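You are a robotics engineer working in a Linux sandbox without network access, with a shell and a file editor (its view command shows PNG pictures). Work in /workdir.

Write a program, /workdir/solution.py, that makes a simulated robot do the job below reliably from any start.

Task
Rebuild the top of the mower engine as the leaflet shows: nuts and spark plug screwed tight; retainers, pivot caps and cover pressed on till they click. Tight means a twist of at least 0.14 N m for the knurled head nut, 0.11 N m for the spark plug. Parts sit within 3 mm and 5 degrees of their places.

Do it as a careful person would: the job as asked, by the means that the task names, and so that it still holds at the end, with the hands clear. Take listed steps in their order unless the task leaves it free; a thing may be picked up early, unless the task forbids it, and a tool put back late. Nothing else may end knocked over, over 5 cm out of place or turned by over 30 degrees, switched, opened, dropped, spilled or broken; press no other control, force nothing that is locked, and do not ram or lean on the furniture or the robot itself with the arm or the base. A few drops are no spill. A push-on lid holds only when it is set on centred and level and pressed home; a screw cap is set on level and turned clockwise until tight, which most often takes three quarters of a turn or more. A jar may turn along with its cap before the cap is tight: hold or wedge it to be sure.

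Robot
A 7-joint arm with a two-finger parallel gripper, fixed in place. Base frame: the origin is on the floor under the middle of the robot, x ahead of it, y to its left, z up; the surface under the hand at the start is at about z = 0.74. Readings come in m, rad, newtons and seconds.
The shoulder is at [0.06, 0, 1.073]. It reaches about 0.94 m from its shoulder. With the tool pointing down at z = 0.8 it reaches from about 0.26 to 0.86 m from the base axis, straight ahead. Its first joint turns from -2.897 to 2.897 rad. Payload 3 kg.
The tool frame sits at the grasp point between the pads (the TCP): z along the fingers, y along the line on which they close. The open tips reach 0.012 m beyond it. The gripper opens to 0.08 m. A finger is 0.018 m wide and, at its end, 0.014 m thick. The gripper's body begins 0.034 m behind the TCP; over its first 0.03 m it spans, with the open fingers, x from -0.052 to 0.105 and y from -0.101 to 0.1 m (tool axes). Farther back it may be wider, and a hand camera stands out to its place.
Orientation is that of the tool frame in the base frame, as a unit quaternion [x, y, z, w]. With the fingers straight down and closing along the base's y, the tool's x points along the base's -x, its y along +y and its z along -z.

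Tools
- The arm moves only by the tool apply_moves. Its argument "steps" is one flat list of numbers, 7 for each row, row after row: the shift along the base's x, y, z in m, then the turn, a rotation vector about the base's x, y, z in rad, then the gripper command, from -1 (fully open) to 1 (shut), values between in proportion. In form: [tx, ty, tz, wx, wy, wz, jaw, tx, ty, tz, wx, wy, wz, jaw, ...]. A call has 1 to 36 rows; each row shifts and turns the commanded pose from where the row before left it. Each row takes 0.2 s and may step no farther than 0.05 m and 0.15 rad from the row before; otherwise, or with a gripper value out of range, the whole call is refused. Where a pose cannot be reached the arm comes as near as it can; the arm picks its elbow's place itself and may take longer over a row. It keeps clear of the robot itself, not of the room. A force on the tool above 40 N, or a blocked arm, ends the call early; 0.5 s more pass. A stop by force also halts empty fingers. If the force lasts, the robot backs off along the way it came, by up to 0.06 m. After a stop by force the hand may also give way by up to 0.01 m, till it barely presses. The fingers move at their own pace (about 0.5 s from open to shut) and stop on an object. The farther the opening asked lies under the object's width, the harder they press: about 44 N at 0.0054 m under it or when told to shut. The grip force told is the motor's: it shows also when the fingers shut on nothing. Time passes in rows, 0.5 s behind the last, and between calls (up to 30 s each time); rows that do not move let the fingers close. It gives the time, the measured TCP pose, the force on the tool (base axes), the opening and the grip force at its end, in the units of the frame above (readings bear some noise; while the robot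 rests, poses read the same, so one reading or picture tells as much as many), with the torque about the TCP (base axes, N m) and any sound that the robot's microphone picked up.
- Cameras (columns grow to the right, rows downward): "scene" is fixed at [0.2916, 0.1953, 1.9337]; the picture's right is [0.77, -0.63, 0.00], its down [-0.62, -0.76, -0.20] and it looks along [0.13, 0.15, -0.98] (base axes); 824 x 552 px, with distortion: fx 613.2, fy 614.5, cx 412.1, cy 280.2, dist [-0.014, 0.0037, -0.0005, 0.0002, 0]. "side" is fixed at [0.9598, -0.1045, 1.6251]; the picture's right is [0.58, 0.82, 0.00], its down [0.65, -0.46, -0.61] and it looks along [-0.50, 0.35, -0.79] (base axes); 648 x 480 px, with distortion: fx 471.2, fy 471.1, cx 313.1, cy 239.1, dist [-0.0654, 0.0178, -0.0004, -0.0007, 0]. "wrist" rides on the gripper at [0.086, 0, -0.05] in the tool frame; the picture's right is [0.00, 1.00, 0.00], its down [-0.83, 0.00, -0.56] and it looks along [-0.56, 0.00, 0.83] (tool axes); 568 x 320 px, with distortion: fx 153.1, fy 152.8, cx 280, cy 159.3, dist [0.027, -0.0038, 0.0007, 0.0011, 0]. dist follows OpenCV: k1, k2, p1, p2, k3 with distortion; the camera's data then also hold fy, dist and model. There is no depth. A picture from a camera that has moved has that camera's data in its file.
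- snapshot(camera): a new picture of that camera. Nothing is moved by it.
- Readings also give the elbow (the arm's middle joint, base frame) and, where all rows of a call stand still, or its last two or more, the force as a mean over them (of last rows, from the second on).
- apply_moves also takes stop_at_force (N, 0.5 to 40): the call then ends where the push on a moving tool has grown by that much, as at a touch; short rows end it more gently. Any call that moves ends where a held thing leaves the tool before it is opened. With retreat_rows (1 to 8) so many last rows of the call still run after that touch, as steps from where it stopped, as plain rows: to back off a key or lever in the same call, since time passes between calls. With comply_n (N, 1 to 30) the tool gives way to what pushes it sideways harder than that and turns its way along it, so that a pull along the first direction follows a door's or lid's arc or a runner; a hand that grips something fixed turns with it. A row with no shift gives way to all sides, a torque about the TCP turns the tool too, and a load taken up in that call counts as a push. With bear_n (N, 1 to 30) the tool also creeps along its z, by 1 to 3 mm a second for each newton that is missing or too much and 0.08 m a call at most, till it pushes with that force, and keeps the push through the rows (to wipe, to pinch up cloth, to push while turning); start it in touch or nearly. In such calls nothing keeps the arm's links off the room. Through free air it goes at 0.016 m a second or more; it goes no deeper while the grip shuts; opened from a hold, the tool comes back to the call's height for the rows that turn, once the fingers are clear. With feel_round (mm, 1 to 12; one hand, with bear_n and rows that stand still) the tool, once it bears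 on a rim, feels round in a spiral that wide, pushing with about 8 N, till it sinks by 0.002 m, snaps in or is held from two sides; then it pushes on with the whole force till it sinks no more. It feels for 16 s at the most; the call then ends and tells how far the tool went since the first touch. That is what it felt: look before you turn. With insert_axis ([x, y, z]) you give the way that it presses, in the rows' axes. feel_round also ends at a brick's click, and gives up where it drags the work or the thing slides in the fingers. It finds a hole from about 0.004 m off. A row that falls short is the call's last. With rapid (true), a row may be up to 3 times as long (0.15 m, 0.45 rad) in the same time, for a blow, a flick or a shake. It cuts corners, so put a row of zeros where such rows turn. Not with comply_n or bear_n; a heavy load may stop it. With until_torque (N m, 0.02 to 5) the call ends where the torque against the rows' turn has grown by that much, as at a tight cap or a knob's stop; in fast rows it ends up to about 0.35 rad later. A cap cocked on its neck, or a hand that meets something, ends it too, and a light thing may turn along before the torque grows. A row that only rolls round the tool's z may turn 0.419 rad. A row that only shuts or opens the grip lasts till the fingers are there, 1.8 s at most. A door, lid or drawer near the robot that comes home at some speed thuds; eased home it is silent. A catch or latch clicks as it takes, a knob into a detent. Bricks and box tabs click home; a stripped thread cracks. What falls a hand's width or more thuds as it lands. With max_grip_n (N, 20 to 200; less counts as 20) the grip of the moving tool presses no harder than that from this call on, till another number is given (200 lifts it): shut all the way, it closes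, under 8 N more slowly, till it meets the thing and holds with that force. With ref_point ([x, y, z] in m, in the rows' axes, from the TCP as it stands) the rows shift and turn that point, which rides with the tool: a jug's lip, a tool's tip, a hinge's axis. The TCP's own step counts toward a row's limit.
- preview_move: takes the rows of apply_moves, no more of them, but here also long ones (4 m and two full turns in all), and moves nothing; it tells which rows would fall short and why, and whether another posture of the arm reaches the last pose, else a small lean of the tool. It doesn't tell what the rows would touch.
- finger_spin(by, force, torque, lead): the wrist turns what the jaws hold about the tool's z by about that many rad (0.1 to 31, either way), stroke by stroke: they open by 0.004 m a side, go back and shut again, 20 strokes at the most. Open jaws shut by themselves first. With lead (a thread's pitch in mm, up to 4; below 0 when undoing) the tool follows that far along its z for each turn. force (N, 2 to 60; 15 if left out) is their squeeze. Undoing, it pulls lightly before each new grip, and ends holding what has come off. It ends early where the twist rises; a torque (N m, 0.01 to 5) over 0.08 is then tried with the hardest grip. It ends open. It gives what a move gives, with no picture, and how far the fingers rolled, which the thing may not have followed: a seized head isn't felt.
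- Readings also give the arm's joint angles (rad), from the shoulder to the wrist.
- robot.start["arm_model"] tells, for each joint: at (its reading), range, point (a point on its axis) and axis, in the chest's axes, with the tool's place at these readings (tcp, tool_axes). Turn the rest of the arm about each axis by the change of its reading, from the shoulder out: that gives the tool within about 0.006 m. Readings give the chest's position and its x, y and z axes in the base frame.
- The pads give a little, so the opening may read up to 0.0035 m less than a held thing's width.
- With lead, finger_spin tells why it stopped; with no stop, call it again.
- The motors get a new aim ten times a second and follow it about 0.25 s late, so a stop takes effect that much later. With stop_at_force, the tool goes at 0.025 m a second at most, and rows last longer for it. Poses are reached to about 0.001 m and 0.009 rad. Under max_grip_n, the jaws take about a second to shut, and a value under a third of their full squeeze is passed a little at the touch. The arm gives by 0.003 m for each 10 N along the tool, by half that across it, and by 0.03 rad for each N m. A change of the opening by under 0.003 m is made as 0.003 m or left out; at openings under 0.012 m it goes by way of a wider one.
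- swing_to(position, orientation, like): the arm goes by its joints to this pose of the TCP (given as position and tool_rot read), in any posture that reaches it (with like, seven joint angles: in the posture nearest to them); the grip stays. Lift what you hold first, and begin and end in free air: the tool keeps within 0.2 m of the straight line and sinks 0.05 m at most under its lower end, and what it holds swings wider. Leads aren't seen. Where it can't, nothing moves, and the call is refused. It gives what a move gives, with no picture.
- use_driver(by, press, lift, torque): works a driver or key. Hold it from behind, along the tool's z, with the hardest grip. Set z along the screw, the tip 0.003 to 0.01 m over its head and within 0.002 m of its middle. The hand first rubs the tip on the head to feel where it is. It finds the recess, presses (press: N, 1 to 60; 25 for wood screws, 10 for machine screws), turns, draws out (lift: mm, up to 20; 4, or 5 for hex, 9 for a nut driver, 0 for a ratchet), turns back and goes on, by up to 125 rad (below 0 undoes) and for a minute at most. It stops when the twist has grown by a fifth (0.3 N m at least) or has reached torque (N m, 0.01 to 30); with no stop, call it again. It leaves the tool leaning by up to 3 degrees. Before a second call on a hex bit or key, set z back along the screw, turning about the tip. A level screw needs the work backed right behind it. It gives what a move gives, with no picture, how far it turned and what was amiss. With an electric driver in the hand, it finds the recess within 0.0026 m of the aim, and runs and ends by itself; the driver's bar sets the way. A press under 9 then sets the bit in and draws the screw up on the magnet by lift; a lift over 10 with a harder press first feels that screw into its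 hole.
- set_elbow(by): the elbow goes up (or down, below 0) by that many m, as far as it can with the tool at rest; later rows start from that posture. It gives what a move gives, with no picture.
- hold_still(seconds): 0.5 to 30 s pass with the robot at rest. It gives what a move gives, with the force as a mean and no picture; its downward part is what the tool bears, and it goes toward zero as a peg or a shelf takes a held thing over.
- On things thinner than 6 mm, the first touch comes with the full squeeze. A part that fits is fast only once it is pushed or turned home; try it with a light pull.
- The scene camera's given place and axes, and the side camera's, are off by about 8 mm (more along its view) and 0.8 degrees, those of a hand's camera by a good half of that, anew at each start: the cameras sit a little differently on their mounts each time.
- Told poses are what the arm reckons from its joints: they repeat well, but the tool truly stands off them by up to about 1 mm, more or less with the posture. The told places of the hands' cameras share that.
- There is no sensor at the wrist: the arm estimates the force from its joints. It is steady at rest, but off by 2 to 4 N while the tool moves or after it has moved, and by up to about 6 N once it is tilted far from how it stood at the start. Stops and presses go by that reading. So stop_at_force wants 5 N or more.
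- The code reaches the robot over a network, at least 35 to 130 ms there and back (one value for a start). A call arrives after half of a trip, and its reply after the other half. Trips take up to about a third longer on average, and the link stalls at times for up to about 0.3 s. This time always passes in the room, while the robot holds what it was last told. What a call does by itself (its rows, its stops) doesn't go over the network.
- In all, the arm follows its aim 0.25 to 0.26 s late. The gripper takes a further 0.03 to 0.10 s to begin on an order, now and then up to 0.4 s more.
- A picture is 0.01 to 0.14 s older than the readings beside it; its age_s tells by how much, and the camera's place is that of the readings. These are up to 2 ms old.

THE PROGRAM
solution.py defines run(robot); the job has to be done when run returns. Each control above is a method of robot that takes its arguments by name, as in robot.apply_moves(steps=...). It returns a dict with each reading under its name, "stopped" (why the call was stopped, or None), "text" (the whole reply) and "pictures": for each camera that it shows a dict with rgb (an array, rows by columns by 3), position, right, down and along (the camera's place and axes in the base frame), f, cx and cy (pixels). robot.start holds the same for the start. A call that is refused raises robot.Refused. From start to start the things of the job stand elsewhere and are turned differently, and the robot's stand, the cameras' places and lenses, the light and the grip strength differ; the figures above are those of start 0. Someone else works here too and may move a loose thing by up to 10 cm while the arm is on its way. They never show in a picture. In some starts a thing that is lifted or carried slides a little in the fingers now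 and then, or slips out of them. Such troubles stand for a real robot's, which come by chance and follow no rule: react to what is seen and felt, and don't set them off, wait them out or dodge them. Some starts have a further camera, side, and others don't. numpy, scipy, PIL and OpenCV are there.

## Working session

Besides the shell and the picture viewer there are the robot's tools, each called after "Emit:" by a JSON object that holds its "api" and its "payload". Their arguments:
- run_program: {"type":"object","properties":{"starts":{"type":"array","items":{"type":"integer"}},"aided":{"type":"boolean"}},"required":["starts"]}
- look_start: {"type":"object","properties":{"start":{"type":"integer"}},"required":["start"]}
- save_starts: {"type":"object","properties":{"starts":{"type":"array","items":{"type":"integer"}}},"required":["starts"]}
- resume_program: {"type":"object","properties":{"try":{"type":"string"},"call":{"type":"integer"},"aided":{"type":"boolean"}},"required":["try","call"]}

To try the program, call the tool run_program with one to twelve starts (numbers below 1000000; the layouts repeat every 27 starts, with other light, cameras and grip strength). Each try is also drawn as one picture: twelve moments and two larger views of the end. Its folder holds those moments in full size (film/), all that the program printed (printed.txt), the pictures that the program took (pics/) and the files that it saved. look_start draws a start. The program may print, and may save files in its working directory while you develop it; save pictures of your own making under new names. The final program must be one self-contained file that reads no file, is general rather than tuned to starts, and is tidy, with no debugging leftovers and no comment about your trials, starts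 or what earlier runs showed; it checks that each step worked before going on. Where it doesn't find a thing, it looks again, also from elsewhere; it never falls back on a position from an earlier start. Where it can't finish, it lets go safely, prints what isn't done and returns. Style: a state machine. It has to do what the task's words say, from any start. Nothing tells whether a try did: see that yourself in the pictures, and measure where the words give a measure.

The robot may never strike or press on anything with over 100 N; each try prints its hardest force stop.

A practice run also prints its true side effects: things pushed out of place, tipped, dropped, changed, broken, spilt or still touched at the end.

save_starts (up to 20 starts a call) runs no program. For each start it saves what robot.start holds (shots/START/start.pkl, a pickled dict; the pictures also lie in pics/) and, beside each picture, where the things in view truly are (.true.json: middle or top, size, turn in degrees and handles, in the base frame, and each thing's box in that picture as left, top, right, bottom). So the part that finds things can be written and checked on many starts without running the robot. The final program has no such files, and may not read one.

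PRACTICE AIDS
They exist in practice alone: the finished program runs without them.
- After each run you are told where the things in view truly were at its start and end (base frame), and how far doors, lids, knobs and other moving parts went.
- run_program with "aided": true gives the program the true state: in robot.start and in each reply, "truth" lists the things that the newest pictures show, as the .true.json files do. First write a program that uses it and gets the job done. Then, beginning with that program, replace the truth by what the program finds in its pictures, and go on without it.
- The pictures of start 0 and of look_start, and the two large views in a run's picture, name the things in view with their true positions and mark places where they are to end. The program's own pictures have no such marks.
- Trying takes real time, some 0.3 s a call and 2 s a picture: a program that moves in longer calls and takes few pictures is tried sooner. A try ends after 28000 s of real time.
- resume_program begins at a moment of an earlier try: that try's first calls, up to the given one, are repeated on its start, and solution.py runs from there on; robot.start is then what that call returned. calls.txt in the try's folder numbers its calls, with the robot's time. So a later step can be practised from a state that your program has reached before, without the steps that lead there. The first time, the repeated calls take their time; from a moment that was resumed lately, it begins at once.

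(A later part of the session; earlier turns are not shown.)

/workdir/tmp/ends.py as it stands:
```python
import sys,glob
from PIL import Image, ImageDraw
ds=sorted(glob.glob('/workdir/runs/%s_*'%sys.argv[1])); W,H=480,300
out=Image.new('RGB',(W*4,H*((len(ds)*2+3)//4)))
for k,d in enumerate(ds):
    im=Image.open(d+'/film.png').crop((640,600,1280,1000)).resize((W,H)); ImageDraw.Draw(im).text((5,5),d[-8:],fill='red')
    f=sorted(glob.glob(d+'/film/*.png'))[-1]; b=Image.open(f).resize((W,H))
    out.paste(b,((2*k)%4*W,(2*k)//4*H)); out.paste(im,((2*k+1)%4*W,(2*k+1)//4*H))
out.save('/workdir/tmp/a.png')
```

Emit:
{"api": "run_program", "payload": {"starts": [212,213,214,215,216,217,218,219,220,221,222,223]}}

```text
start 212: the program ran to its end; ended at 2246 s after 1257 calls; force stops 0; side effects: none; picture: runs/073_start212/film.png
truly, at the start (base frame, m): copper head gasket middle [0.262, 0.651, 0.755], turned -45.0 degrees; cylinder head middle [0.154, 0.569, 0.78], turned 134.0 degrees; push rod middle [0.612, 0.236, 0.808], turned -46.0 degrees; valve spring middle [0.466, 0.302, 0.75], turned -56.0 degrees; rocker arm middle [0.033, 0.555, 0.745], turned 47.0 degrees; push rod middle [0.647, 0.197, 0.808], turned -46.0 degrees; valve spring middle [0.283, 0.319, 0.75], turned 80.0 degrees; rocker arm middle [0.196, 0.419, 0.745], turned 57.0 degrees; knurled head nut middle [0.265, 0.372, 0.749], turned -169.0 degrees; knurled head nut middle [0.565, 0.066, 0.749], turned -54.0 degrees; knurled head nut middle [0.541, 0.172, 0.749], turned -137.0 degrees; knurled head nut middle [0.342, 0.283, 0.749], turned -59.0 degrees; spark plug middle [0.596, 0.415, 0.75], turned -160.0 degrees; spring retainer middle [0.397, 0.273, 0.744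], turned -99.0 degrees; spring retainer middle [0.325, 0.35, 0.744], turned -177.0 degrees; red pivot cap middle [0.478, 0.256, 0.748], turned -28.0 degrees
truly, at the end (base frame, m): copper head gasket middle [0.386, 0.457, 0.901], turned -45.0 degrees; cylinder head middle [0.387, 0.458, 0.942], turned -45.0 degrees; valve spring middle [0.368, 0.462, 0.945], turned -86.0 degrees; rocker arm middle [0.41, 0.457, 0.971], turned -45.0 degrees; valve spring middle [0.391, 0.439, 0.945], turned 5.0 degrees; rocker arm middle [0.387, 0.48, 0.971], turned -45.0 degrees; knurled head nut middle [0.369, 0.508, 0.944], turned -73.0 degrees; knurled head nut middle [0.322, 0.461, 0.944], turned 84.0 degrees; knurled head nut middle [0.437, 0.44, 0.944], turned -73.0 degrees; knurled head nut middle [0.39, 0.393, 0.944], turned 26.0 degrees; spark plug middle [0.356, 0.427, 0.958], turned -160.0 degrees; spring retainer middle [0.391, 0.439, 0.96], turned 166.0 degrees; spring retainer middle [0.368, 0.462, 0.96], turned 6.0 degrees; red pivot cap middle [0.41, 0.458, 0.978], turned 28.0 degrees; valve cover middle [0.398, 0.469, 0.971], turned 135.0 degrees; gasket rest middle [0.274, 0.64, 0.747], turned -40.0 degrees
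Trouble: the gasket did not tip up.
The engine's top is rebuilt.

start 213: the program ran to its end; ended at 3580 s after 1999 calls; force stops 0; side effects: eng cover on the floor; picture: runs/073_start213/film.png
truly, at the start (base frame, m): copper head gasket middle [0.253, 0.694, 0.755], turned -18.0 degrees; cylinder head middle [0.112, 0.525, 0.78], turned 43.0 degrees; push rod middle [0.623, 0.41, 0.808], turned -56.0 degrees; valve spring middle [0.535, 0.156, 0.75], turned -41.0 degrees; rocker arm middle [0.018, 0.641, 0.745], turned 158.0 degrees; push rod middle [0.651, 0.365, 0.808], turned -56.0 degrees; valve spring middle [0.291, 0.341, 0.75], turned 115.0 degrees; rocker arm middle [0.198, 0.578, 0.745], turned 53.0 degrees; knurled head nut middle [0.189, 0.412, 0.749], turned 42.0 degrees; knurled head nut middle [0.638, -0.002, 0.749], turned 89.0 degrees; knurled head nut middle [0.361, 0.267, 0.749], turned 28.0 degrees; knurled head nut middle [0.623, 0.046, 0.749], turned -4.0 degrees; spark plug middle [0.726, 0.215, 0.75], turned -145.0 degrees; spring retainer middle [0.539, 0.322, 0.744], turned 5.0 degrees; spring retainer middle [0.772, 0.389, 0.744], turned 85.0 degrees; red pivot cap middle [0.524, 0.521, 0.748], turned -143.0 degrees
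truly, at the end (base frame, m): copper head gasket middle [0.386, 0.458, 0.901], turned -45.0 degrees; cylinder head middle [0.387, 0.458, 0.942], turned -45.0 degrees; push rod middle [0.43, 0.478, 0.903], turned -45.0 degrees; valve spring middle [0.369, 0.462, 0.945], turned 32.0 degrees; rocker arm middle [0.41, 0.458, 0.971], turned -46.0 degrees; push rod middle [0.406, 0.5, 0.903], turned -45.0 degrees; valve spring middle [0.391, 0.44, 0.945], turned 54.0 degrees; rocker arm middle [0.388, 0.482, 0.971], turned -46.0 degrees; knurled head nut middle [0.322, 0.461, 0.944], turned 126.0 degrees; knurled head nut middle [0.437, 0.44, 0.944], turned -95.0 degrees; knurled head nut middle [0.369, 0.508, 0.944], turned 134.0 degrees; knurled head nut middle [0.39, 0.393, 0.944], turned 159.0 degrees; spark plug middle [0.355, 0.427, 0.958], turned -161.0 degrees; spring retainer middle [0.391, 0.44, 0.96], turned -175.0 degrees; spring retainer middle [0.368, 0.463, 0.96], turned 170.0 degrees; red pivot cap middle [0.388, 0.482, 0.978], turned -11.0 degrees
Trouble: a swing was stopped.
Trouble: the cover is not where it was.
Trouble: no cover is in sight.
Trouble: no cover is in sight.
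Trouble: no cover is in sight.
Trouble: no cover is in sight.
Trouble: no cover is in sight.
Trouble: no cover is in sight.
Trouble: no cover is in sight.
Trouble: no cover is in sight.
Trouble: no cover is in sight.
Trouble: no cover is in sight.
Trouble: no cover is in sight.
Trouble: no cover is in sight.
Trouble: no cover is in sight.
Trouble: no cover is in sight.
Trouble: no cover is in sight.
Not done: cover.

start 214: the program ran to its end; ended at 2714 s after 1439 calls; force stops 0; side effects: none; picture: runs/073_start214/film.png
truly, at the start (base frame, m): copper head gasket middle [0.49, 0.515, 0.755], turned -94.0 degrees; cylinder head middle [0.328, 0.535, 0.78], turned -175.0 degrees; push rod middle [0.474, 0.028, 0.808], turned -76.0 degrees; valve spring middle [0.367, 0.093, 0.75], turned -153.0 degrees; rocker arm middle [0.675, 0.286, 0.745], turned 64.0 degrees; push rod middle [0.486, -0.023, 0.808], turned -76.0 degrees; valve spring middle [0.657, 0.17, 0.75], turned 106.0 degrees; rocker arm middle [0.573, 0.636, 0.745], turned 8.0 degrees; knurled head nut middle [0.33, 0.319, 0.749], turned -80.0 degrees; knurled head nut middle [0.372, -0.07, 0.749], turned -143.0 degrees; knurled head nut middle [0.286, 0.093, 0.749], turned 157.0 degrees; knurled head nut middle [0.314, 0.22, 0.749], turned -122.0 degrees; spark plug middle [0.593, 0.075, 0.75], turned -75.0 degrees; spring retainer middle [0.699, 0.085, 0.744], turned -111.0 degrees; spring retainer middle [0.368, 0.023, 0.744], turned 40.0 degrees; red pivot cap middle [0.416, 0.145, 0.748], turned -112.0 degrees
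truly, at the end (base frame, m): copper head gasket middle [0.446, 0.301, 0.901], turned -90.0 degrees; cylinder head middle [0.446, 0.3, 0.942], turned -90.0 degrees; push rod middle [0.491, 0.285, 0.903], turned -89.0 degrees; valve spring middle [0.437, 0.317, 0.945], turned -121.0 degrees; rocker arm middle [0.463, 0.284, 0.971], turned -89.0 degrees; push rod middle [0.491, 0.317, 0.903], turned -90.0 degrees; valve spring middle [0.437, 0.283, 0.945], turned 68.0 degrees; rocker arm middle [0.463, 0.317, 0.971], turned 91.0 degrees; knurled head nut middle [0.47, 0.252, 0.944], turned 88.0 degrees; knurled head nut middle [0.404, 0.252, 0.944], turned -10.0 degrees; knurled head nut middle [0.404, 0.348, 0.944], turned -91.0 degrees; knurled head nut middle [0.47, 0.348, 0.944], turned -9.0 degrees; spark plug middle [0.402, 0.3, 0.958], turned -162.0 degrees; spring retainer middle [0.436, 0.316, 0.96], turned -66.0 degrees; spring retainer middle [0.436, 0.284, 0.96], turned -6.0 degrees; red pivot cap middle [0.463, 0.284, 0.978], turned -20.0 degrees
Trouble: the fingers did not close on the nut as they should.
Trouble: the load slipped out of the fingers.
Trouble: the retainer is not where it was.
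Trouble: the load slipped out of the fingers.
Trouble: the load slipped out of the fingers.
Trouble: the fingers did not close on the rocker as they should.
The engine's top is rebuilt.

start 215: the program ran to its end; ended at 2183 s after 1212 calls; force stops 0; side effects: none; picture: runs/073_start215/film.png
truly, at the start (base frame, m): copper head gasket middle [0.391, 0.64, 0.755], turned -22.0 degrees; cylinder head middle [0.263, 0.499, 0.78], turned -45.0 degrees; push rod middle [0.805, 0.323, 0.808], turned -58.0 degrees; valve spring middle [0.52, 0.187, 0.75], turned -37.0 degrees; rocker arm middle [0.213, 0.593, 0.745], turned -66.0 degrees; push rod middle [0.832, 0.277, 0.808], turned -58.0 degrees; valve spring middle [0.367, 0.344, 0.75], turned -140.0 degrees; rocker arm middle [0.287, 0.705, 0.745], turned 161.0 degrees; knurled head nut middle [0.601, 0.246, 0.749], turned 76.0 degrees; knurled head nut middle [0.659, 0.332, 0.749], turned 21.0 degrees; knurled head nut middle [0.79, 0.171, 0.749], turned 110.0 degrees; knurled head nut middle [0.68, 0.231, 0.749], turned 103.0 degrees; spark plug middle [0.663, 0.018, 0.75], turned -44.0 degrees; spring retainer middle [0.785, 0.047, 0.744], turned 171.0 degrees; spring retainer middle [0.735, 0.16, 0.744], turned -59.0 degrees; red pivot cap middle [0.576, 0.274, 0.748], turned -52.0 degrees
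truly, at the end (base frame, m): copper head gasket middle [0.492, 0.422, 0.901], turned -45.0 degrees; cylinder head middle [0.493, 0.422, 0.942], turned -45.0 degrees; push rod middle [0.534, 0.442, 0.903], turned -45.0 degrees; valve spring middle [0.476, 0.426, 0.945], turned -35.0 degrees; rocker arm middle [0.494, 0.446, 0.971], turned 136.0 degrees; push rod middle [0.512, 0.465, 0.903], turned -44.0 degrees; valve spring middle [0.498, 0.404, 0.945], turned 156.0 degrees; rocker arm middle [0.517, 0.423, 0.971], turned -44.0 degrees; knurled head nut middle [0.543, 0.404, 0.944], turned 156.0 degrees; knurled head nut middle [0.475, 0.472, 0.944], turned 44.0 degrees; knurled head nut middle [0.496, 0.358, 0.944], turned -87.0 degrees; knurled head nut middle [0.429, 0.426, 0.944], turned -90.0 degrees; spark plug middle [0.462, 0.391, 0.958], turned -165.0 degrees; spring retainer middle [0.497, 0.404, 0.96], turned 168.0 degrees; spring retainer middle [0.475, 0.426, 0.96], turned -67.0 degrees; red pivot cap middle [0.494, 0.445, 0.978], turned -107.0 degrees
Trouble: the load slipped out of the fingers.
Trouble: the load slipped out of the fingers.
The engine's top is rebuilt.

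start 216: the program ran to its end; ended at 2031 s after 1150 calls; force stops 1, the hardest at 40 N; side effects: none; picture: runs/073_start216/film.png
truly, at the start (base frame, m): copper head gasket middle [0.352, 0.639, 0.755], turned -45.0 degrees; cylinder head middle [0.282, 0.479, 0.78], turned 61.0 degrees; push rod middle [0.792, 0.309, 0.808], turned -55.0 degrees; valve spring middle [0.792, 0.113, 0.75], turned -63.0 degrees; rocker arm middle [0.493, 0.663, 0.745], turned -95.0 degrees; push rod middle [0.821, 0.265, 0.808], turned -55.0 degrees; valve spring middle [0.622, 0.263, 0.75], turned -72.0 degrees; rocker arm middle [0.111, 0.561, 0.745], turned -97.0 degrees; knurled head nut middle [0.645, 0.061, 0.749], turned 83.0 degrees; knurled head nut middle [0.571, 0.204, 0.749], turned 74.0 degrees; knurled head nut middle [0.703, 0.12, 0.749], turned -41.0 degrees; knurled head nut middle [0.389, 0.279, 0.749], turned 146.0 degrees; spark plug middle [0.472, 0.281, 0.75], turned -160.0 degrees; spring retainer middle [0.594, 0.497, 0.744], turned -80.0 degrees; spring retainer middle [0.773, 0.196, 0.744], turned 91.0 degrees; red pivot cap middle [0.69, 0.368, 0.748], turned 101.0 degrees
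truly, at the end (base frame, m): copper head gasket middle [0.492, 0.422, 0.901], turned -45.0 degrees; cylinder head middle [0.493, 0.423, 0.942], turned -45.0 degrees; push rod middle [0.535, 0.441, 0.903], turned -44.0 degrees; valve spring middle [0.475, 0.427, 0.945], turned 25.0 degrees; rocker arm middle [0.517, 0.423, 0.971], turned 135.0 degrees; push rod middle [0.513, 0.465, 0.903], turned -44.0 degrees; valve spring middle [0.498, 0.404, 0.945], turned -159.0 degrees; rocker arm middle [0.494, 0.446, 0.971], turned 135.0 degrees; knurled head nut middle [0.428, 0.426, 0.944], turned -128.0 degrees; knurled head nut middle [0.543, 0.405, 0.944], turned 157.0 degrees; knurled head nut middle [0.475, 0.472, 0.944], turned 113.0 degrees; knurled head nut middle [0.496, 0.358, 0.944], turned -94.0 degrees; spark plug middle [0.462, 0.391, 0.958], turned -175.0 degrees; spring retainer middle [0.497, 0.404, 0.96], turned 67.0 degrees; red pivot cap middle [0.516, 0.423, 0.978], turned 69.0 degrees; red pivot cap middle [0.494, 0.446, 0.978], turned -116.0 degrees
Trouble: the load slipped out of the fingers.
Trouble: the load slipped out of the fingers.
Trouble: a swing was stopped.
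The engine's top is rebuilt.

start 217: the program ran to its end; ended at 2189 s after 1206 calls; force stops 0; side effects: none; picture: runs/073_start217/film.png
truly, at the start (base frame, m): copper head gasket middle [0.602, 0.422, 0.755], turned -98.0 degrees; cylinder head middle [0.445, 0.407, 0.78], turned -93.0 degrees; push rod middle [0.645, -0.057, 0.808], turned -82.0 degrees; valve spring middle [0.63, -0.195, 0.75], turned 171.0 degrees; rocker arm middle [0.379, 0.65, 0.745], turned -133.0 degrees; push rod middle [0.651, -0.109, 0.808], turned -82.0 degrees; valve spring middle [0.474, -0.031, 0.75], turned -6.0 degrees; rocker arm middle [0.42, 0.261, 0.745], turned 174.0 degrees; knurled head nut middle [0.56, 0.028, 0.749], turned 115.0 degrees; knurled head nut middle [0.552, -0.074, 0.749], turned -113.0 degrees; knurled head nut middle [0.475, -0.227, 0.749], turned -165.0 degrees; knurled head nut middle [0.349, 0.083, 0.749], turned 63.0 degrees; spark plug middle [0.697, 0.106, 0.75], turned 115.0 degrees; spring retainer middle [0.364, 0.142, 0.744], turned 81.0 degrees; spring retainer middle [0.409, 0.097, 0.744], turned 92.0 degrees; red pivot cap middle [0.557, -0.209, 0.748], turned 95.0 degrees
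truly, at the end (base frame, m): copper head gasket middle [0.547, 0.2, 0.901], turned -90.0 degrees; cylinder head middle [0.548, 0.199, 0.942], turned -90.0 degrees; push rod middle [0.591, 0.183, 0.903], turned -90.0 degrees; valve spring middle [0.538, 0.183, 0.945], turned -172.0 degrees; rocker arm middle [0.565, 0.183, 0.971], turned 91.0 degrees; push rod middle [0.592, 0.216, 0.903], turned -89.0 degrees; valve spring middle [0.537, 0.216, 0.945], turned -51.0 degrees; rocker arm middle [0.564, 0.216, 0.971], turned 90.0 degrees; knurled head nut middle [0.504, 0.248, 0.944], turned -3.0 degrees; knurled head nut middle [0.57, 0.248, 0.944], turned -46.0 degrees; knurled head nut middle [0.57, 0.152, 0.944], turned -92.0 degrees; knurled head nut middle [0.504, 0.152, 0.944], turned 71.0 degrees; spark plug middle [0.504, 0.199, 0.958], turned -180.0 degrees; spring retainer middle [0.538, 0.183, 0.96], turned -100.0 degrees; spring retainer middle [0.538, 0.215, 0.96], turned 67.0 degrees; red pivot cap middle [0.565, 0.215, 0.978], turned -151.0 degrees
Trouble: the fingers met something on their way to the nut.
Trouble: the arm finds no way to swing.
Trouble: the load slipped out of the fingers.
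Trouble: the load slipped out of the fingers.
The engine's top is rebuilt.

start 218: the program ran to its end; ended at 2368 s after 1311 calls; force stops 0; side effects: none; picture: runs/073_start218/film.png
truly, at the start (base frame, m): copper head gasket middle [0.754, 0.218, 0.755], turned -101.0 degrees; cylinder head middle [0.573, 0.184, 0.78], turned 51.0 degrees; push rod middle [0.855, -0.284, 0.808], turned -111.0 degrees; valve spring middle [0.747, -0.151, 0.75], turned 159.0 degrees; rocker arm middle [0.782, 0.427, 0.745], turned 1.0 degrees; push rod middle [0.835, -0.333, 0.808], turned -111.0 degrees; valve spring middle [0.545, -0.155, 0.75], turned -154.0 degrees; rocker arm middle [0.634, 0.499, 0.745], turned 131.0 degrees; knurled head nut middle [0.578, -0.387, 0.749], turned 160.0 degrees; knurled head nut middle [0.549, 0.014, 0.749], turned -110.0 degrees; knurled head nut middle [0.585, -0.343, 0.749], turned 153.0 degrees; knurled head nut middle [0.678, -0.248, 0.749], turned 52.0 degrees; spark plug middle [0.627, -0.147, 0.75], turned -75.0 degrees; spring retainer middle [0.677, -0.349, 0.744], turned 23.0 degrees; spring retainer middle [0.524, -0.359, 0.744], turned 109.0 degrees; red pivot cap middle [0.541, -0.267, 0.748], turned -44.0 degrees
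truly, at the end (base frame, m): copper head gasket middle [0.696, 0.0, 0.901], turned -90.0 degrees; cylinder head middle [0.697, 0.0, 0.942], turned -90.0 degrees; valve spring middle [0.687, 0.015, 0.945], turned -155.0 degrees; rocker arm middle [0.714, 0.016, 0.971], turned -89.0 degrees; valve spring middle [0.687, -0.017, 0.945], turned 160.0 degrees; rocker arm middle [0.714, -0.017, 0.971], turned -90.0 degrees; knurled head nut middle [0.72, -0.048, 0.944], turned -70.0 degrees; knurled head nut middle [0.654, -0.048, 0.944], turned 19.0 degrees; knurled head nut middle [0.72, 0.048, 0.944], turned -135.0 degrees; knurled head nut middle [0.654, 0.048, 0.944], turned 77.0 degrees; spark plug middle [0.653, -0.001, 0.958], turned 140.0 degrees; spring retainer middle [0.687, 0.016, 0.96], turned 69.0 degrees; spring retainer middle [0.687, -0.016, 0.96], turned 68.0 degrees; red pivot cap middle [0.714, -0.016, 0.978], turned 46.0 degrees; red pivot cap middle [0.714, 0.016, 0.978], turned -70.0 degrees; valve cover middle [0.713, 0.0, 0.971], turned -90.0 degrees
Trouble: the load slipped out of the fingers.
Trouble: the load slipped out of the fingers.
Trouble: the load slipped out of the fingers.
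The engine's top is rebuilt.

start 219: the program ran to its end; ended at 2046 s after 1139 calls; force stops 0; side effects: none; picture: runs/073_start219/film.png
truly, at the start (base frame, m): copper head gasket middle [0.325, 0.631, 0.755], turned -38.0 degrees; cylinder head middle [0.169, 0.53, 0.78], turned 110.0 degrees; push rod middle [0.677, 0.316, 0.808], turned -46.0 degrees; valve spring middle [0.6, 0.103, 0.75], turned 57.0 degrees; rocker arm middle [0.244, 0.834, 0.745], turned 172.0 degrees; push rod middle [0.712, 0.277, 0.808], turned -46.0 degrees; valve spring middle [0.673, 0.481, 0.75], turned -108.0 degrees; rocker arm middle [0.407, 0.706, 0.745], turned 1.0 degrees; knurled head nut middle [0.539, 0.266, 0.749], turned -26.0 degrees; knurled head nut middle [0.514, 0.223, 0.749], turned 132.0 degrees; knurled head nut middle [0.703, -0.018, 0.749], turned 86.0 degrees; knurled head nut middle [0.553, 0.21, 0.749], turned 41.0 degrees; spark plug middle [0.45, 0.205, 0.75], turned -124.0 degrees; spring retainer middle [0.557, 0.576, 0.744], turned 118.0 degrees; spring retainer middle [0.755, 0.442, 0.744], turned 97.0 degrees; red pivot cap middle [0.589, 0.148, 0.748], turned 51.0 degrees
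truly, at the end (base frame, m): copper head gasket middle [0.457, 0.457, 0.901], turned -45.0 degrees; cylinder head middle [0.458, 0.458, 0.942], turned -45.0 degrees; push rod middle [0.5, 0.477, 0.903], turned -46.0 degrees; valve spring middle [0.464, 0.439, 0.945], turned 83.0 degrees; rocker arm middle [0.459, 0.481, 0.971], turned 135.0 degrees; push rod middle [0.478, 0.5, 0.903], turned -45.0 degrees; valve spring middle [0.441, 0.462, 0.945], turned -24.0 degrees; rocker arm middle [0.482, 0.458, 0.971], turned -45.0 degrees; knurled head nut middle [0.44, 0.508, 0.944], turned 43.0 degrees; knurled head nut middle [0.393, 0.461, 0.944], turned -73.0 degrees; knurled head nut middle [0.461, 0.393, 0.944], turned -120.0 degrees; knurled head nut middle [0.508, 0.44, 0.944], turned -143.0 degrees; spark plug middle [0.427, 0.427, 0.958], turned -174.0 degrees; spring retainer middle [0.463, 0.439, 0.96], turned 22.0 degrees; spring retainer middle [0.44, 0.462, 0.96], turned -174.0 degrees; red pivot cap middle [0.482, 0.458, 0.978], turned -171.0 degrees
The engine's top is rebuilt.

start 220: the program ran to its end; ended at 1487 s after 719 calls; force stops 0; side effects: none; picture: runs/073_start220/film.png
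truly, at the start (base frame, m): copper head gasket middle [0.244, 0.627, 0.755], turned -58.0 degrees; cylinder head middle [0.17, 0.448, 0.78], turned -127.0 degrees; push rod middle [0.606, 0.213, 0.808], turned -50.0 degrees; valve spring middle [0.332, 0.27, 0.75], turned 159.0 degrees; rocker arm middle [0.146, 0.718, 0.745], turned -90.0 degrees; push rod middle [0.638, 0.172, 0.808], turned -50.0 degrees; valve spring middle [0.383, 0.134, 0.75], turned 82.0 degrees; rocker arm middle [0.079, 0.527, 0.745], turned -57.0 degrees; knurled head nut middle [0.459, 0.089, 0.749], turned 25.0 degrees; knurled head nut middle [0.405, 0.199, 0.749], turned -5.0 degrees; knurled head nut middle [0.601, 0.391, 0.749], turned -139.0 degrees; knurled head nut middle [0.567, 0.045, 0.749], turned -4.0 degrees; spark plug middle [0.459, 0.517, 0.75], turned -12.0 degrees; spring retainer middle [0.742, 0.386, 0.744], turned 114.0 degrees; spring retainer middle [0.471, 0.143, 0.744], turned 146.0 degrees; red pivot cap middle [0.778, 0.241, 0.748], turned 175.0 degrees
truly, at the end (base frame, m): copper head gasket middle [0.386, 0.387, 0.901], turned -45.0 degrees; cylinder head middle [0.596, 0.101, 0.789], turned 76.0 degrees; push rod middle [0.609, 0.218, 0.808], turned -45.0 degrees; valve spring middle [0.332, 0.27, 0.75], turned 159.0 degrees; rocker arm middle [0.14, 0.439, 0.745], turned 170.0 degrees; push rod middle [0.643, 0.183, 0.808], turned -45.0 degrees; valve spring middle [0.383, 0.134, 0.75], turned 82.0 degrees; rocker arm middle [0.079, 0.527, 0.745], turned -57.0 degrees; knurled head nut middle [0.46, 0.089, 0.749], turned 25.0 degrees; knurled head nut middle [0.405, 0.199, 0.749], turned -5.0 degrees; knurled head nut middle [0.601, 0.391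, 0.749], turned -139.0 degrees; knurled head nut middle [0.571, 0.041, 0.75], turned -8.0 degrees; spark plug middle [0.459, 0.517, 0.75], turned -12.0 degrees; spring retainer middle [0.742, 0.386, 0.744], turned 114.0 degrees; spring retainer middle [0.471, 0.143, 0.744], turned 146.0 degrees; red pivot cap middle [0.778, 0.241, 0.748], turned 175.0 degrees
Trouble: the load slipped out of the fingers.
Trouble: the fingers met something on their way to the head.
Trouble: the fingers met something on their way to the head.
Trouble: the fingers met something on their way to the head.
Trouble: the fingers met something on their way to the head.
Trouble: the fingers met something on their way to the head.
Trouble: the fingers met something on their way to the head.
Trouble: the fingers met something on their way to the head.
Trouble: the fingers met something on their way to the head.
Trouble: the fingers met something on their way to the head.
Trouble: the fingers met something on their way to the head.
Trouble: the fingers met something on their way to the head.
Trouble: the fingers met something on their way to the head.
Trouble: the fingers met something on their way to the head.
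Trouble: the fingers met something on their way to the head.
Trouble: the fingers met something on their way to the head.
Trouble: the fingers met something on their way to the head.
Trouble: there is no way to take the head to its place.
Not done: head, nut, nut, nut, nut, spark plug, spring, spring, retainer, retainer, push rod, push rod, rocker, rocker, pivot cap, pivot cap, cover.

start 221: the program ran to its end; ended at 2063 s after 1147 calls; force stops 0; side effects: none; picture: runs/073_start221/film.png
truly, at the start (base frame, m): copper head gasket middle [0.745, 0.125, 0.755], turned -90.0 degrees; cylinder head middle [0.587, 0.19, 0.78], turned -56.0 degrees; push rod middle [0.719, -0.414, 0.808], turned -95.0 degrees; valve spring middle [0.552, -0.259, 0.75], turned -64.0 degrees; rocker arm middle [0.577, 0.053, 0.745], turned 72.0 degrees; push rod middle [0.713, -0.466, 0.808], turned -95.0 degrees; valve spring middle [0.505, -0.244, 0.75], turned -97.0 degrees; rocker arm middle [0.556, 0.324, 0.745], turned 80.0 degrees; knurled head nut middle [0.595, -0.253, 0.749], turned 114.0 degrees; knurled head nut middle [0.645, -0.385, 0.749], turned -179.0 degrees; knurled head nut middle [0.531, -0.337, 0.749], turned 115.0 degrees; knurled head nut middle [0.531, -0.55, 0.749], turned 135.0 degrees; spark plug middle [0.59, -0.073, 0.75], turned 178.0 degrees; spring retainer middle [0.628, -0.49, 0.744], turned -158.0 degrees; spring retainer middle [0.807, -0.279, 0.744], turned -19.0 degrees; red pivot cap middle [0.821, -0.207, 0.748], turned -1.0 degrees
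truly, at the end (base frame, m): copper head gasket middle [0.697, -0.1, 0.901], turned -90.0 degrees; cylinder head middle [0.698, -0.1, 0.942], turned -90.0 degrees; push rod middle [0.741, -0.117, 0.903], turned -90.0 degrees; valve spring middle [0.688, -0.085, 0.945], turned -21.0 degrees; rocker arm middle [0.715, -0.117, 0.971], turned -90.0 degrees; push rod middle [0.742, -0.085, 0.903], turned -90.0 degrees; valve spring middle [0.688, -0.116, 0.945], turned -142.0 degrees; rocker arm middle [0.715, -0.084, 0.971], turned -90.0 degrees; knurled head nut middle [0.72, -0.052, 0.944], turned -178.0 degrees; knurled head nut middle [0.654, -0.148, 0.944], turned -63.0 degrees; knurled head nut middle [0.654, -0.052, 0.944], turned -135.0 degrees; knurled head nut middle [0.72, -0.148, 0.944], turned -92.0 degrees; spark plug middle [0.654, -0.1, 0.958], turned 139.0 degrees; spring retainer middle [0.688, -0.116, 0.96], turned 157.0 degrees; spring retainer middle [0.688, -0.084, 0.96], turned -110.0 degrees; red pivot cap middle [0.715, -0.084, 0.978], turned -96.0 degrees
The engine's top is rebuilt.

start 222: the program ran to its end; ended at 1889 s after 1068 calls; force stops 1, the hardest at 40 N; side effects: none; picture: runs/073_start222/film.png
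truly, at the start (base frame, m): copper head gasket middle [0.329, 0.614, 0.755], turned -34.0 degrees; cylinder head middle [0.197, 0.425, 0.78], turned -32.0 degrees; push rod middle [0.647, 0.196, 0.808], turned -44.0 degrees; valve spring middle [0.435, 0.099, 0.75], turned -81.0 degrees; rocker arm middle [0.155, 0.689, 0.745], turned -90.0 degrees; push rod middle [0.684, 0.158, 0.808], turned -44.0 degrees; valve spring middle [0.548, 0.044, 0.75], turned 44.0 degrees; rocker arm middle [0.277, 0.733, 0.745], turned 162.0 degrees; knurled head nut middle [0.502, 0.188, 0.749], turned 104.0 degrees; knurled head nut middle [0.406, 0.135, 0.749], turned 35.0 degrees; knurled head nut middle [0.722, 0.443, 0.749], turned -24.0 degrees; knurled head nut middle [0.369, 0.223, 0.749], turned -122.0 degrees; spark plug middle [0.72, -0.004, 0.75], turned 170.0 degrees; spring retainer middle [0.606, -0.013, 0.744], turned -123.0 degrees; spring retainer middle [0.765, 0.109, 0.744], turned 137.0 degrees; red pivot cap middle [0.575, 0.384, 0.748], turned -142.0 degrees
truly, at the end (base frame, m): copper head gasket middle [0.421, 0.351, 0.901], turned -45.0 degrees; cylinder head middle [0.422, 0.352, 0.942], turned -45.0 degrees; push rod middle [0.464, 0.371, 0.903], turned -44.0 degrees; valve spring middle [0.404, 0.356, 0.945], turned -125.0 degrees; rocker arm middle [0.423, 0.375, 0.971], turned 135.0 degrees; push rod middle [0.442, 0.395, 0.903], turned -45.0 degrees; valve spring middle [0.427, 0.333, 0.945], turned -54.0 degrees; rocker arm middle [0.446, 0.352, 0.971], turned -45.0 degrees; knurled head nut middle [0.426, 0.287, 0.944], turned 136.0 degrees; knurled head nut middle [0.472, 0.334, 0.944], turned 65.0 degrees; knurled head nut middle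 [0.404, 0.402, 0.944], turned 165.0 degrees; knurled head nut middle [0.358, 0.355, 0.944], turned -3.0 degrees; spark plug middle [0.391, 0.321, 0.958], turned -175.0 degrees; spring retainer middle [0.426, 0.334, 0.96], turned -112.0 degrees; spring retainer middle [0.404, 0.356, 0.96], turned -133.0 degrees; red pivot cap middle [0.423, 0.375, 0.978], turned -158.0 degrees
The engine's top is rebuilt.

start 223: the program ran to its end; ended at 2122 s after 1157 calls; force stops 0; side effects: none; picture: runs/073_start223/film.png
truly, at the start (base frame, m): copper head gasket middle [0.219, 0.649, 0.755], turned -54.0 degrees; cylinder head middle [0.056, 0.56, 0.78], turned -17.0 degrees; push rod middle [0.599, 0.321, 0.808], turned -39.0 degrees; valve spring middle [0.496, 0.193, 0.75], turned -144.0 degrees; rocker arm middle [0.022, 0.799, 0.745], turned -59.0 degrees; push rod middle [0.639, 0.287, 0.808], turned -39.0 degrees; valve spring middle [0.19, 0.338, 0.75], turned -84.0 degrees; rocker arm middle [0.165, 0.797, 0.745], turned -50.0 degrees; knurled head nut middle [0.348, 0.28, 0.749], turned -128.0 degrees; knurled head nut middle [0.176, 0.401, 0.749], turned 161.0 degrees; knurled head nut middle [0.568, 0.238, 0.749], turned 146.0 degrees; knurled head nut middle [0.596, 0.207, 0.749], turned -75.0 degrees; spark plug middle [0.483, 0.491, 0.75], turned -111.0 degrees; spring retainer middle [0.297, 0.284, 0.744], turned -127.0 degrees; spring retainer middle [0.667, 0.233, 0.744], turned 15.0 degrees; red pivot cap middle [0.237, 0.35, 0.748], turned 122.0 degrees
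truly, at the end (base frame, m): copper head gasket middle [0.315, 0.458, 0.901], turned -45.0 degrees; cylinder head middle [0.316, 0.458, 0.942], turned -45.0 degrees; push rod middle [0.359, 0.478, 0.903], turned -45.0 degrees; valve spring middle [0.299, 0.463, 0.945], turned -85.0 degrees; rocker arm middle [0.34, 0.458, 0.971], turned 135.0 degrees; push rod middle [0.335, 0.5, 0.903], turned -45.0 degrees; valve spring middle [0.321, 0.44, 0.945], turned -144.0 degrees; rocker arm middle [0.317, 0.482, 0.971], turned 135.0 degrees; knurled head nut middle [0.298, 0.508, 0.944], turned -44.0 degrees; knurled head nut middle [0.252, 0.461, 0.944], turned -87.0 degrees; knurled head nut middle [0.366, 0.44, 0.944], turned -70.0 degrees; knurled head nut middle [0.32, 0.393, 0.944], turned 2.0 degrees; spark plug middle [0.285, 0.427, 0.958], turned -160.0 degrees; spring retainer middle [0.321, 0.44, 0.96], turned 158.0 degrees; spring retainer middle [0.298, 0.462, 0.96], turned -45.0 degrees; red pivot cap middle [0.34, 0.459, 0.978], turned -150.0 degrees
The engine's top is rebuilt.
```

```bash
cd /workdir; cmp solution.py tmp/final_073.py && echo same; python tmp/ends.py 073; ls runs/073_start220/pics | tail -5; ls runs/073_start220/pics | wc -l; tail -n +1 runs/073_start213/calls.txt | grep -v "apply_moves$" | sed -n 1,5p
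```

```text
same
766_wrist.png
770_wrist.json
770_wrist.png
774_wrist.json
774_wrist.png
302
1 0.1 s snapshot
2 0.3 s snapshot
4 2.9 s snapshot
6 5.4 s snapshot
8 10.3 s swing_to
```

View /workdir/tmp/a.png

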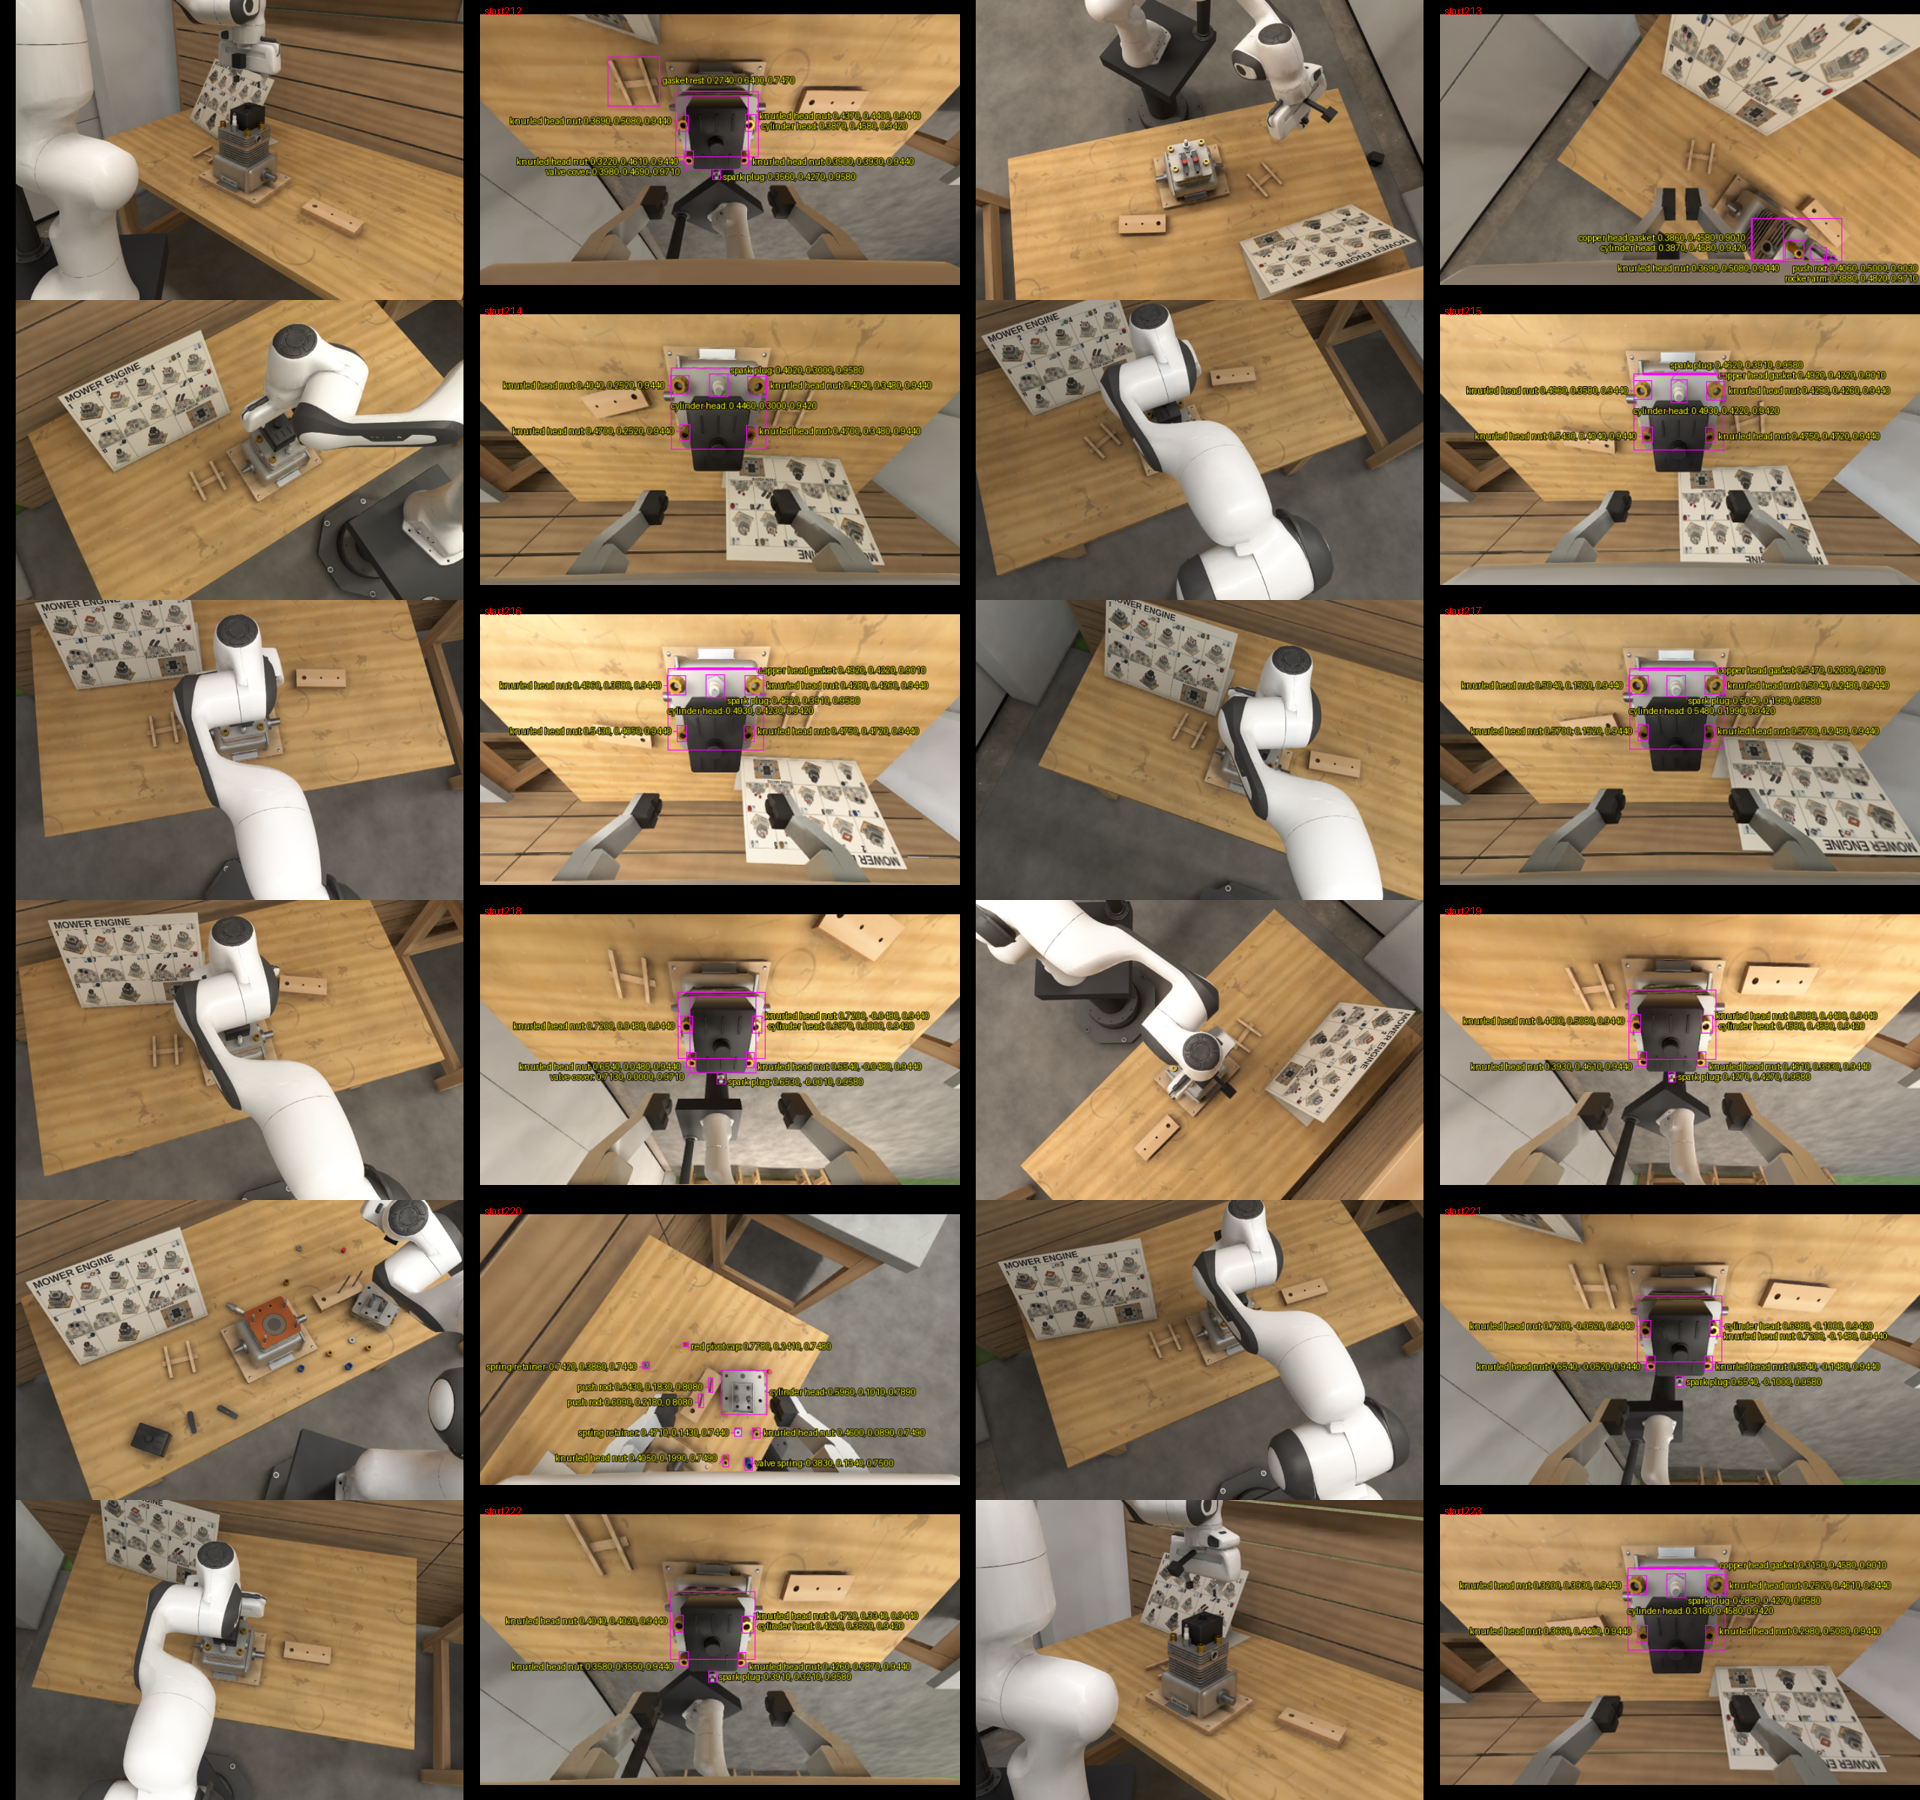

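View /workdir/runs/073_start220/film.png

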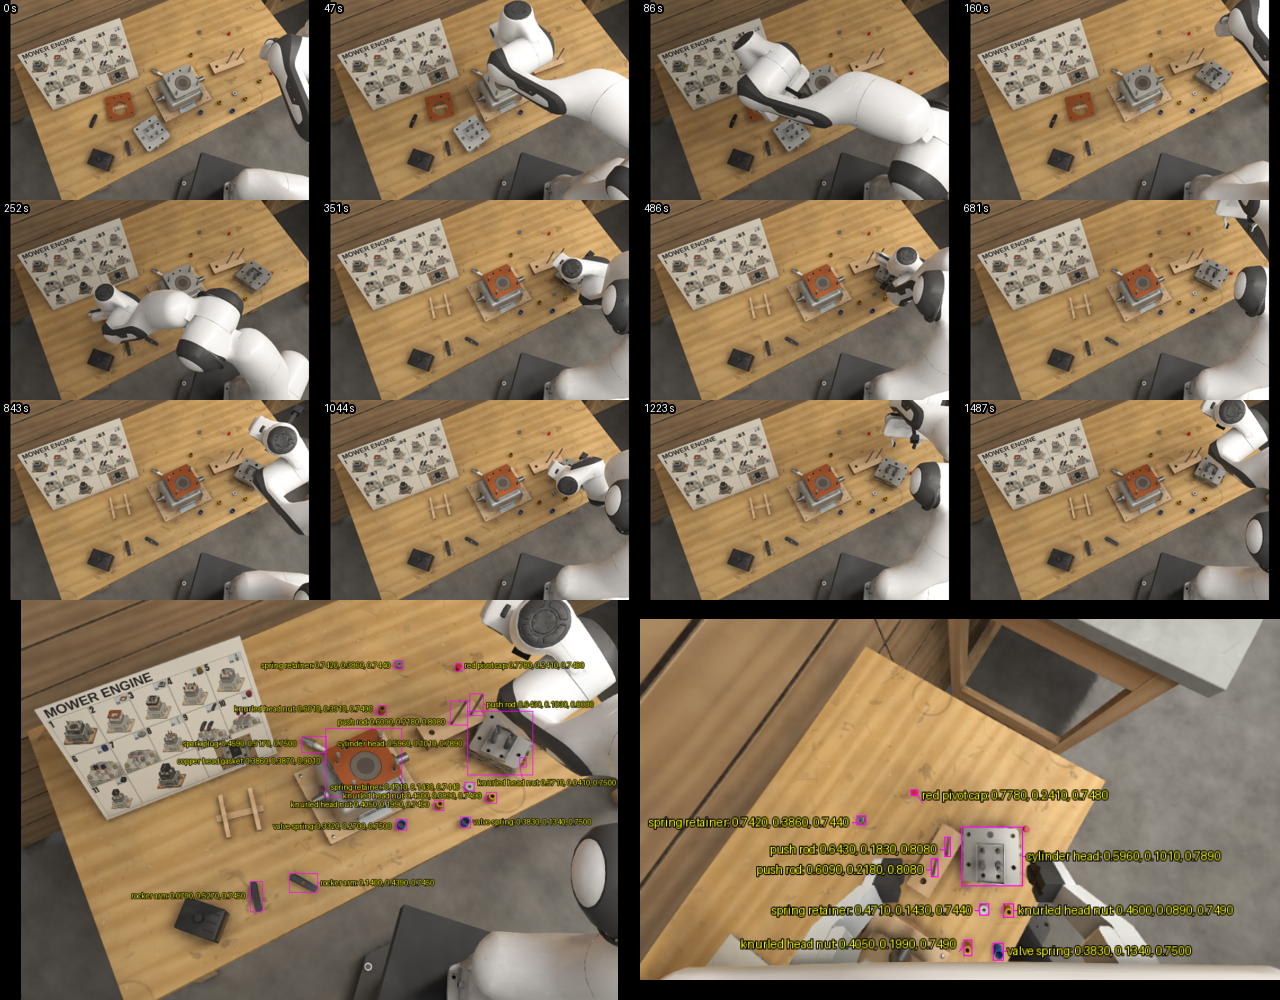

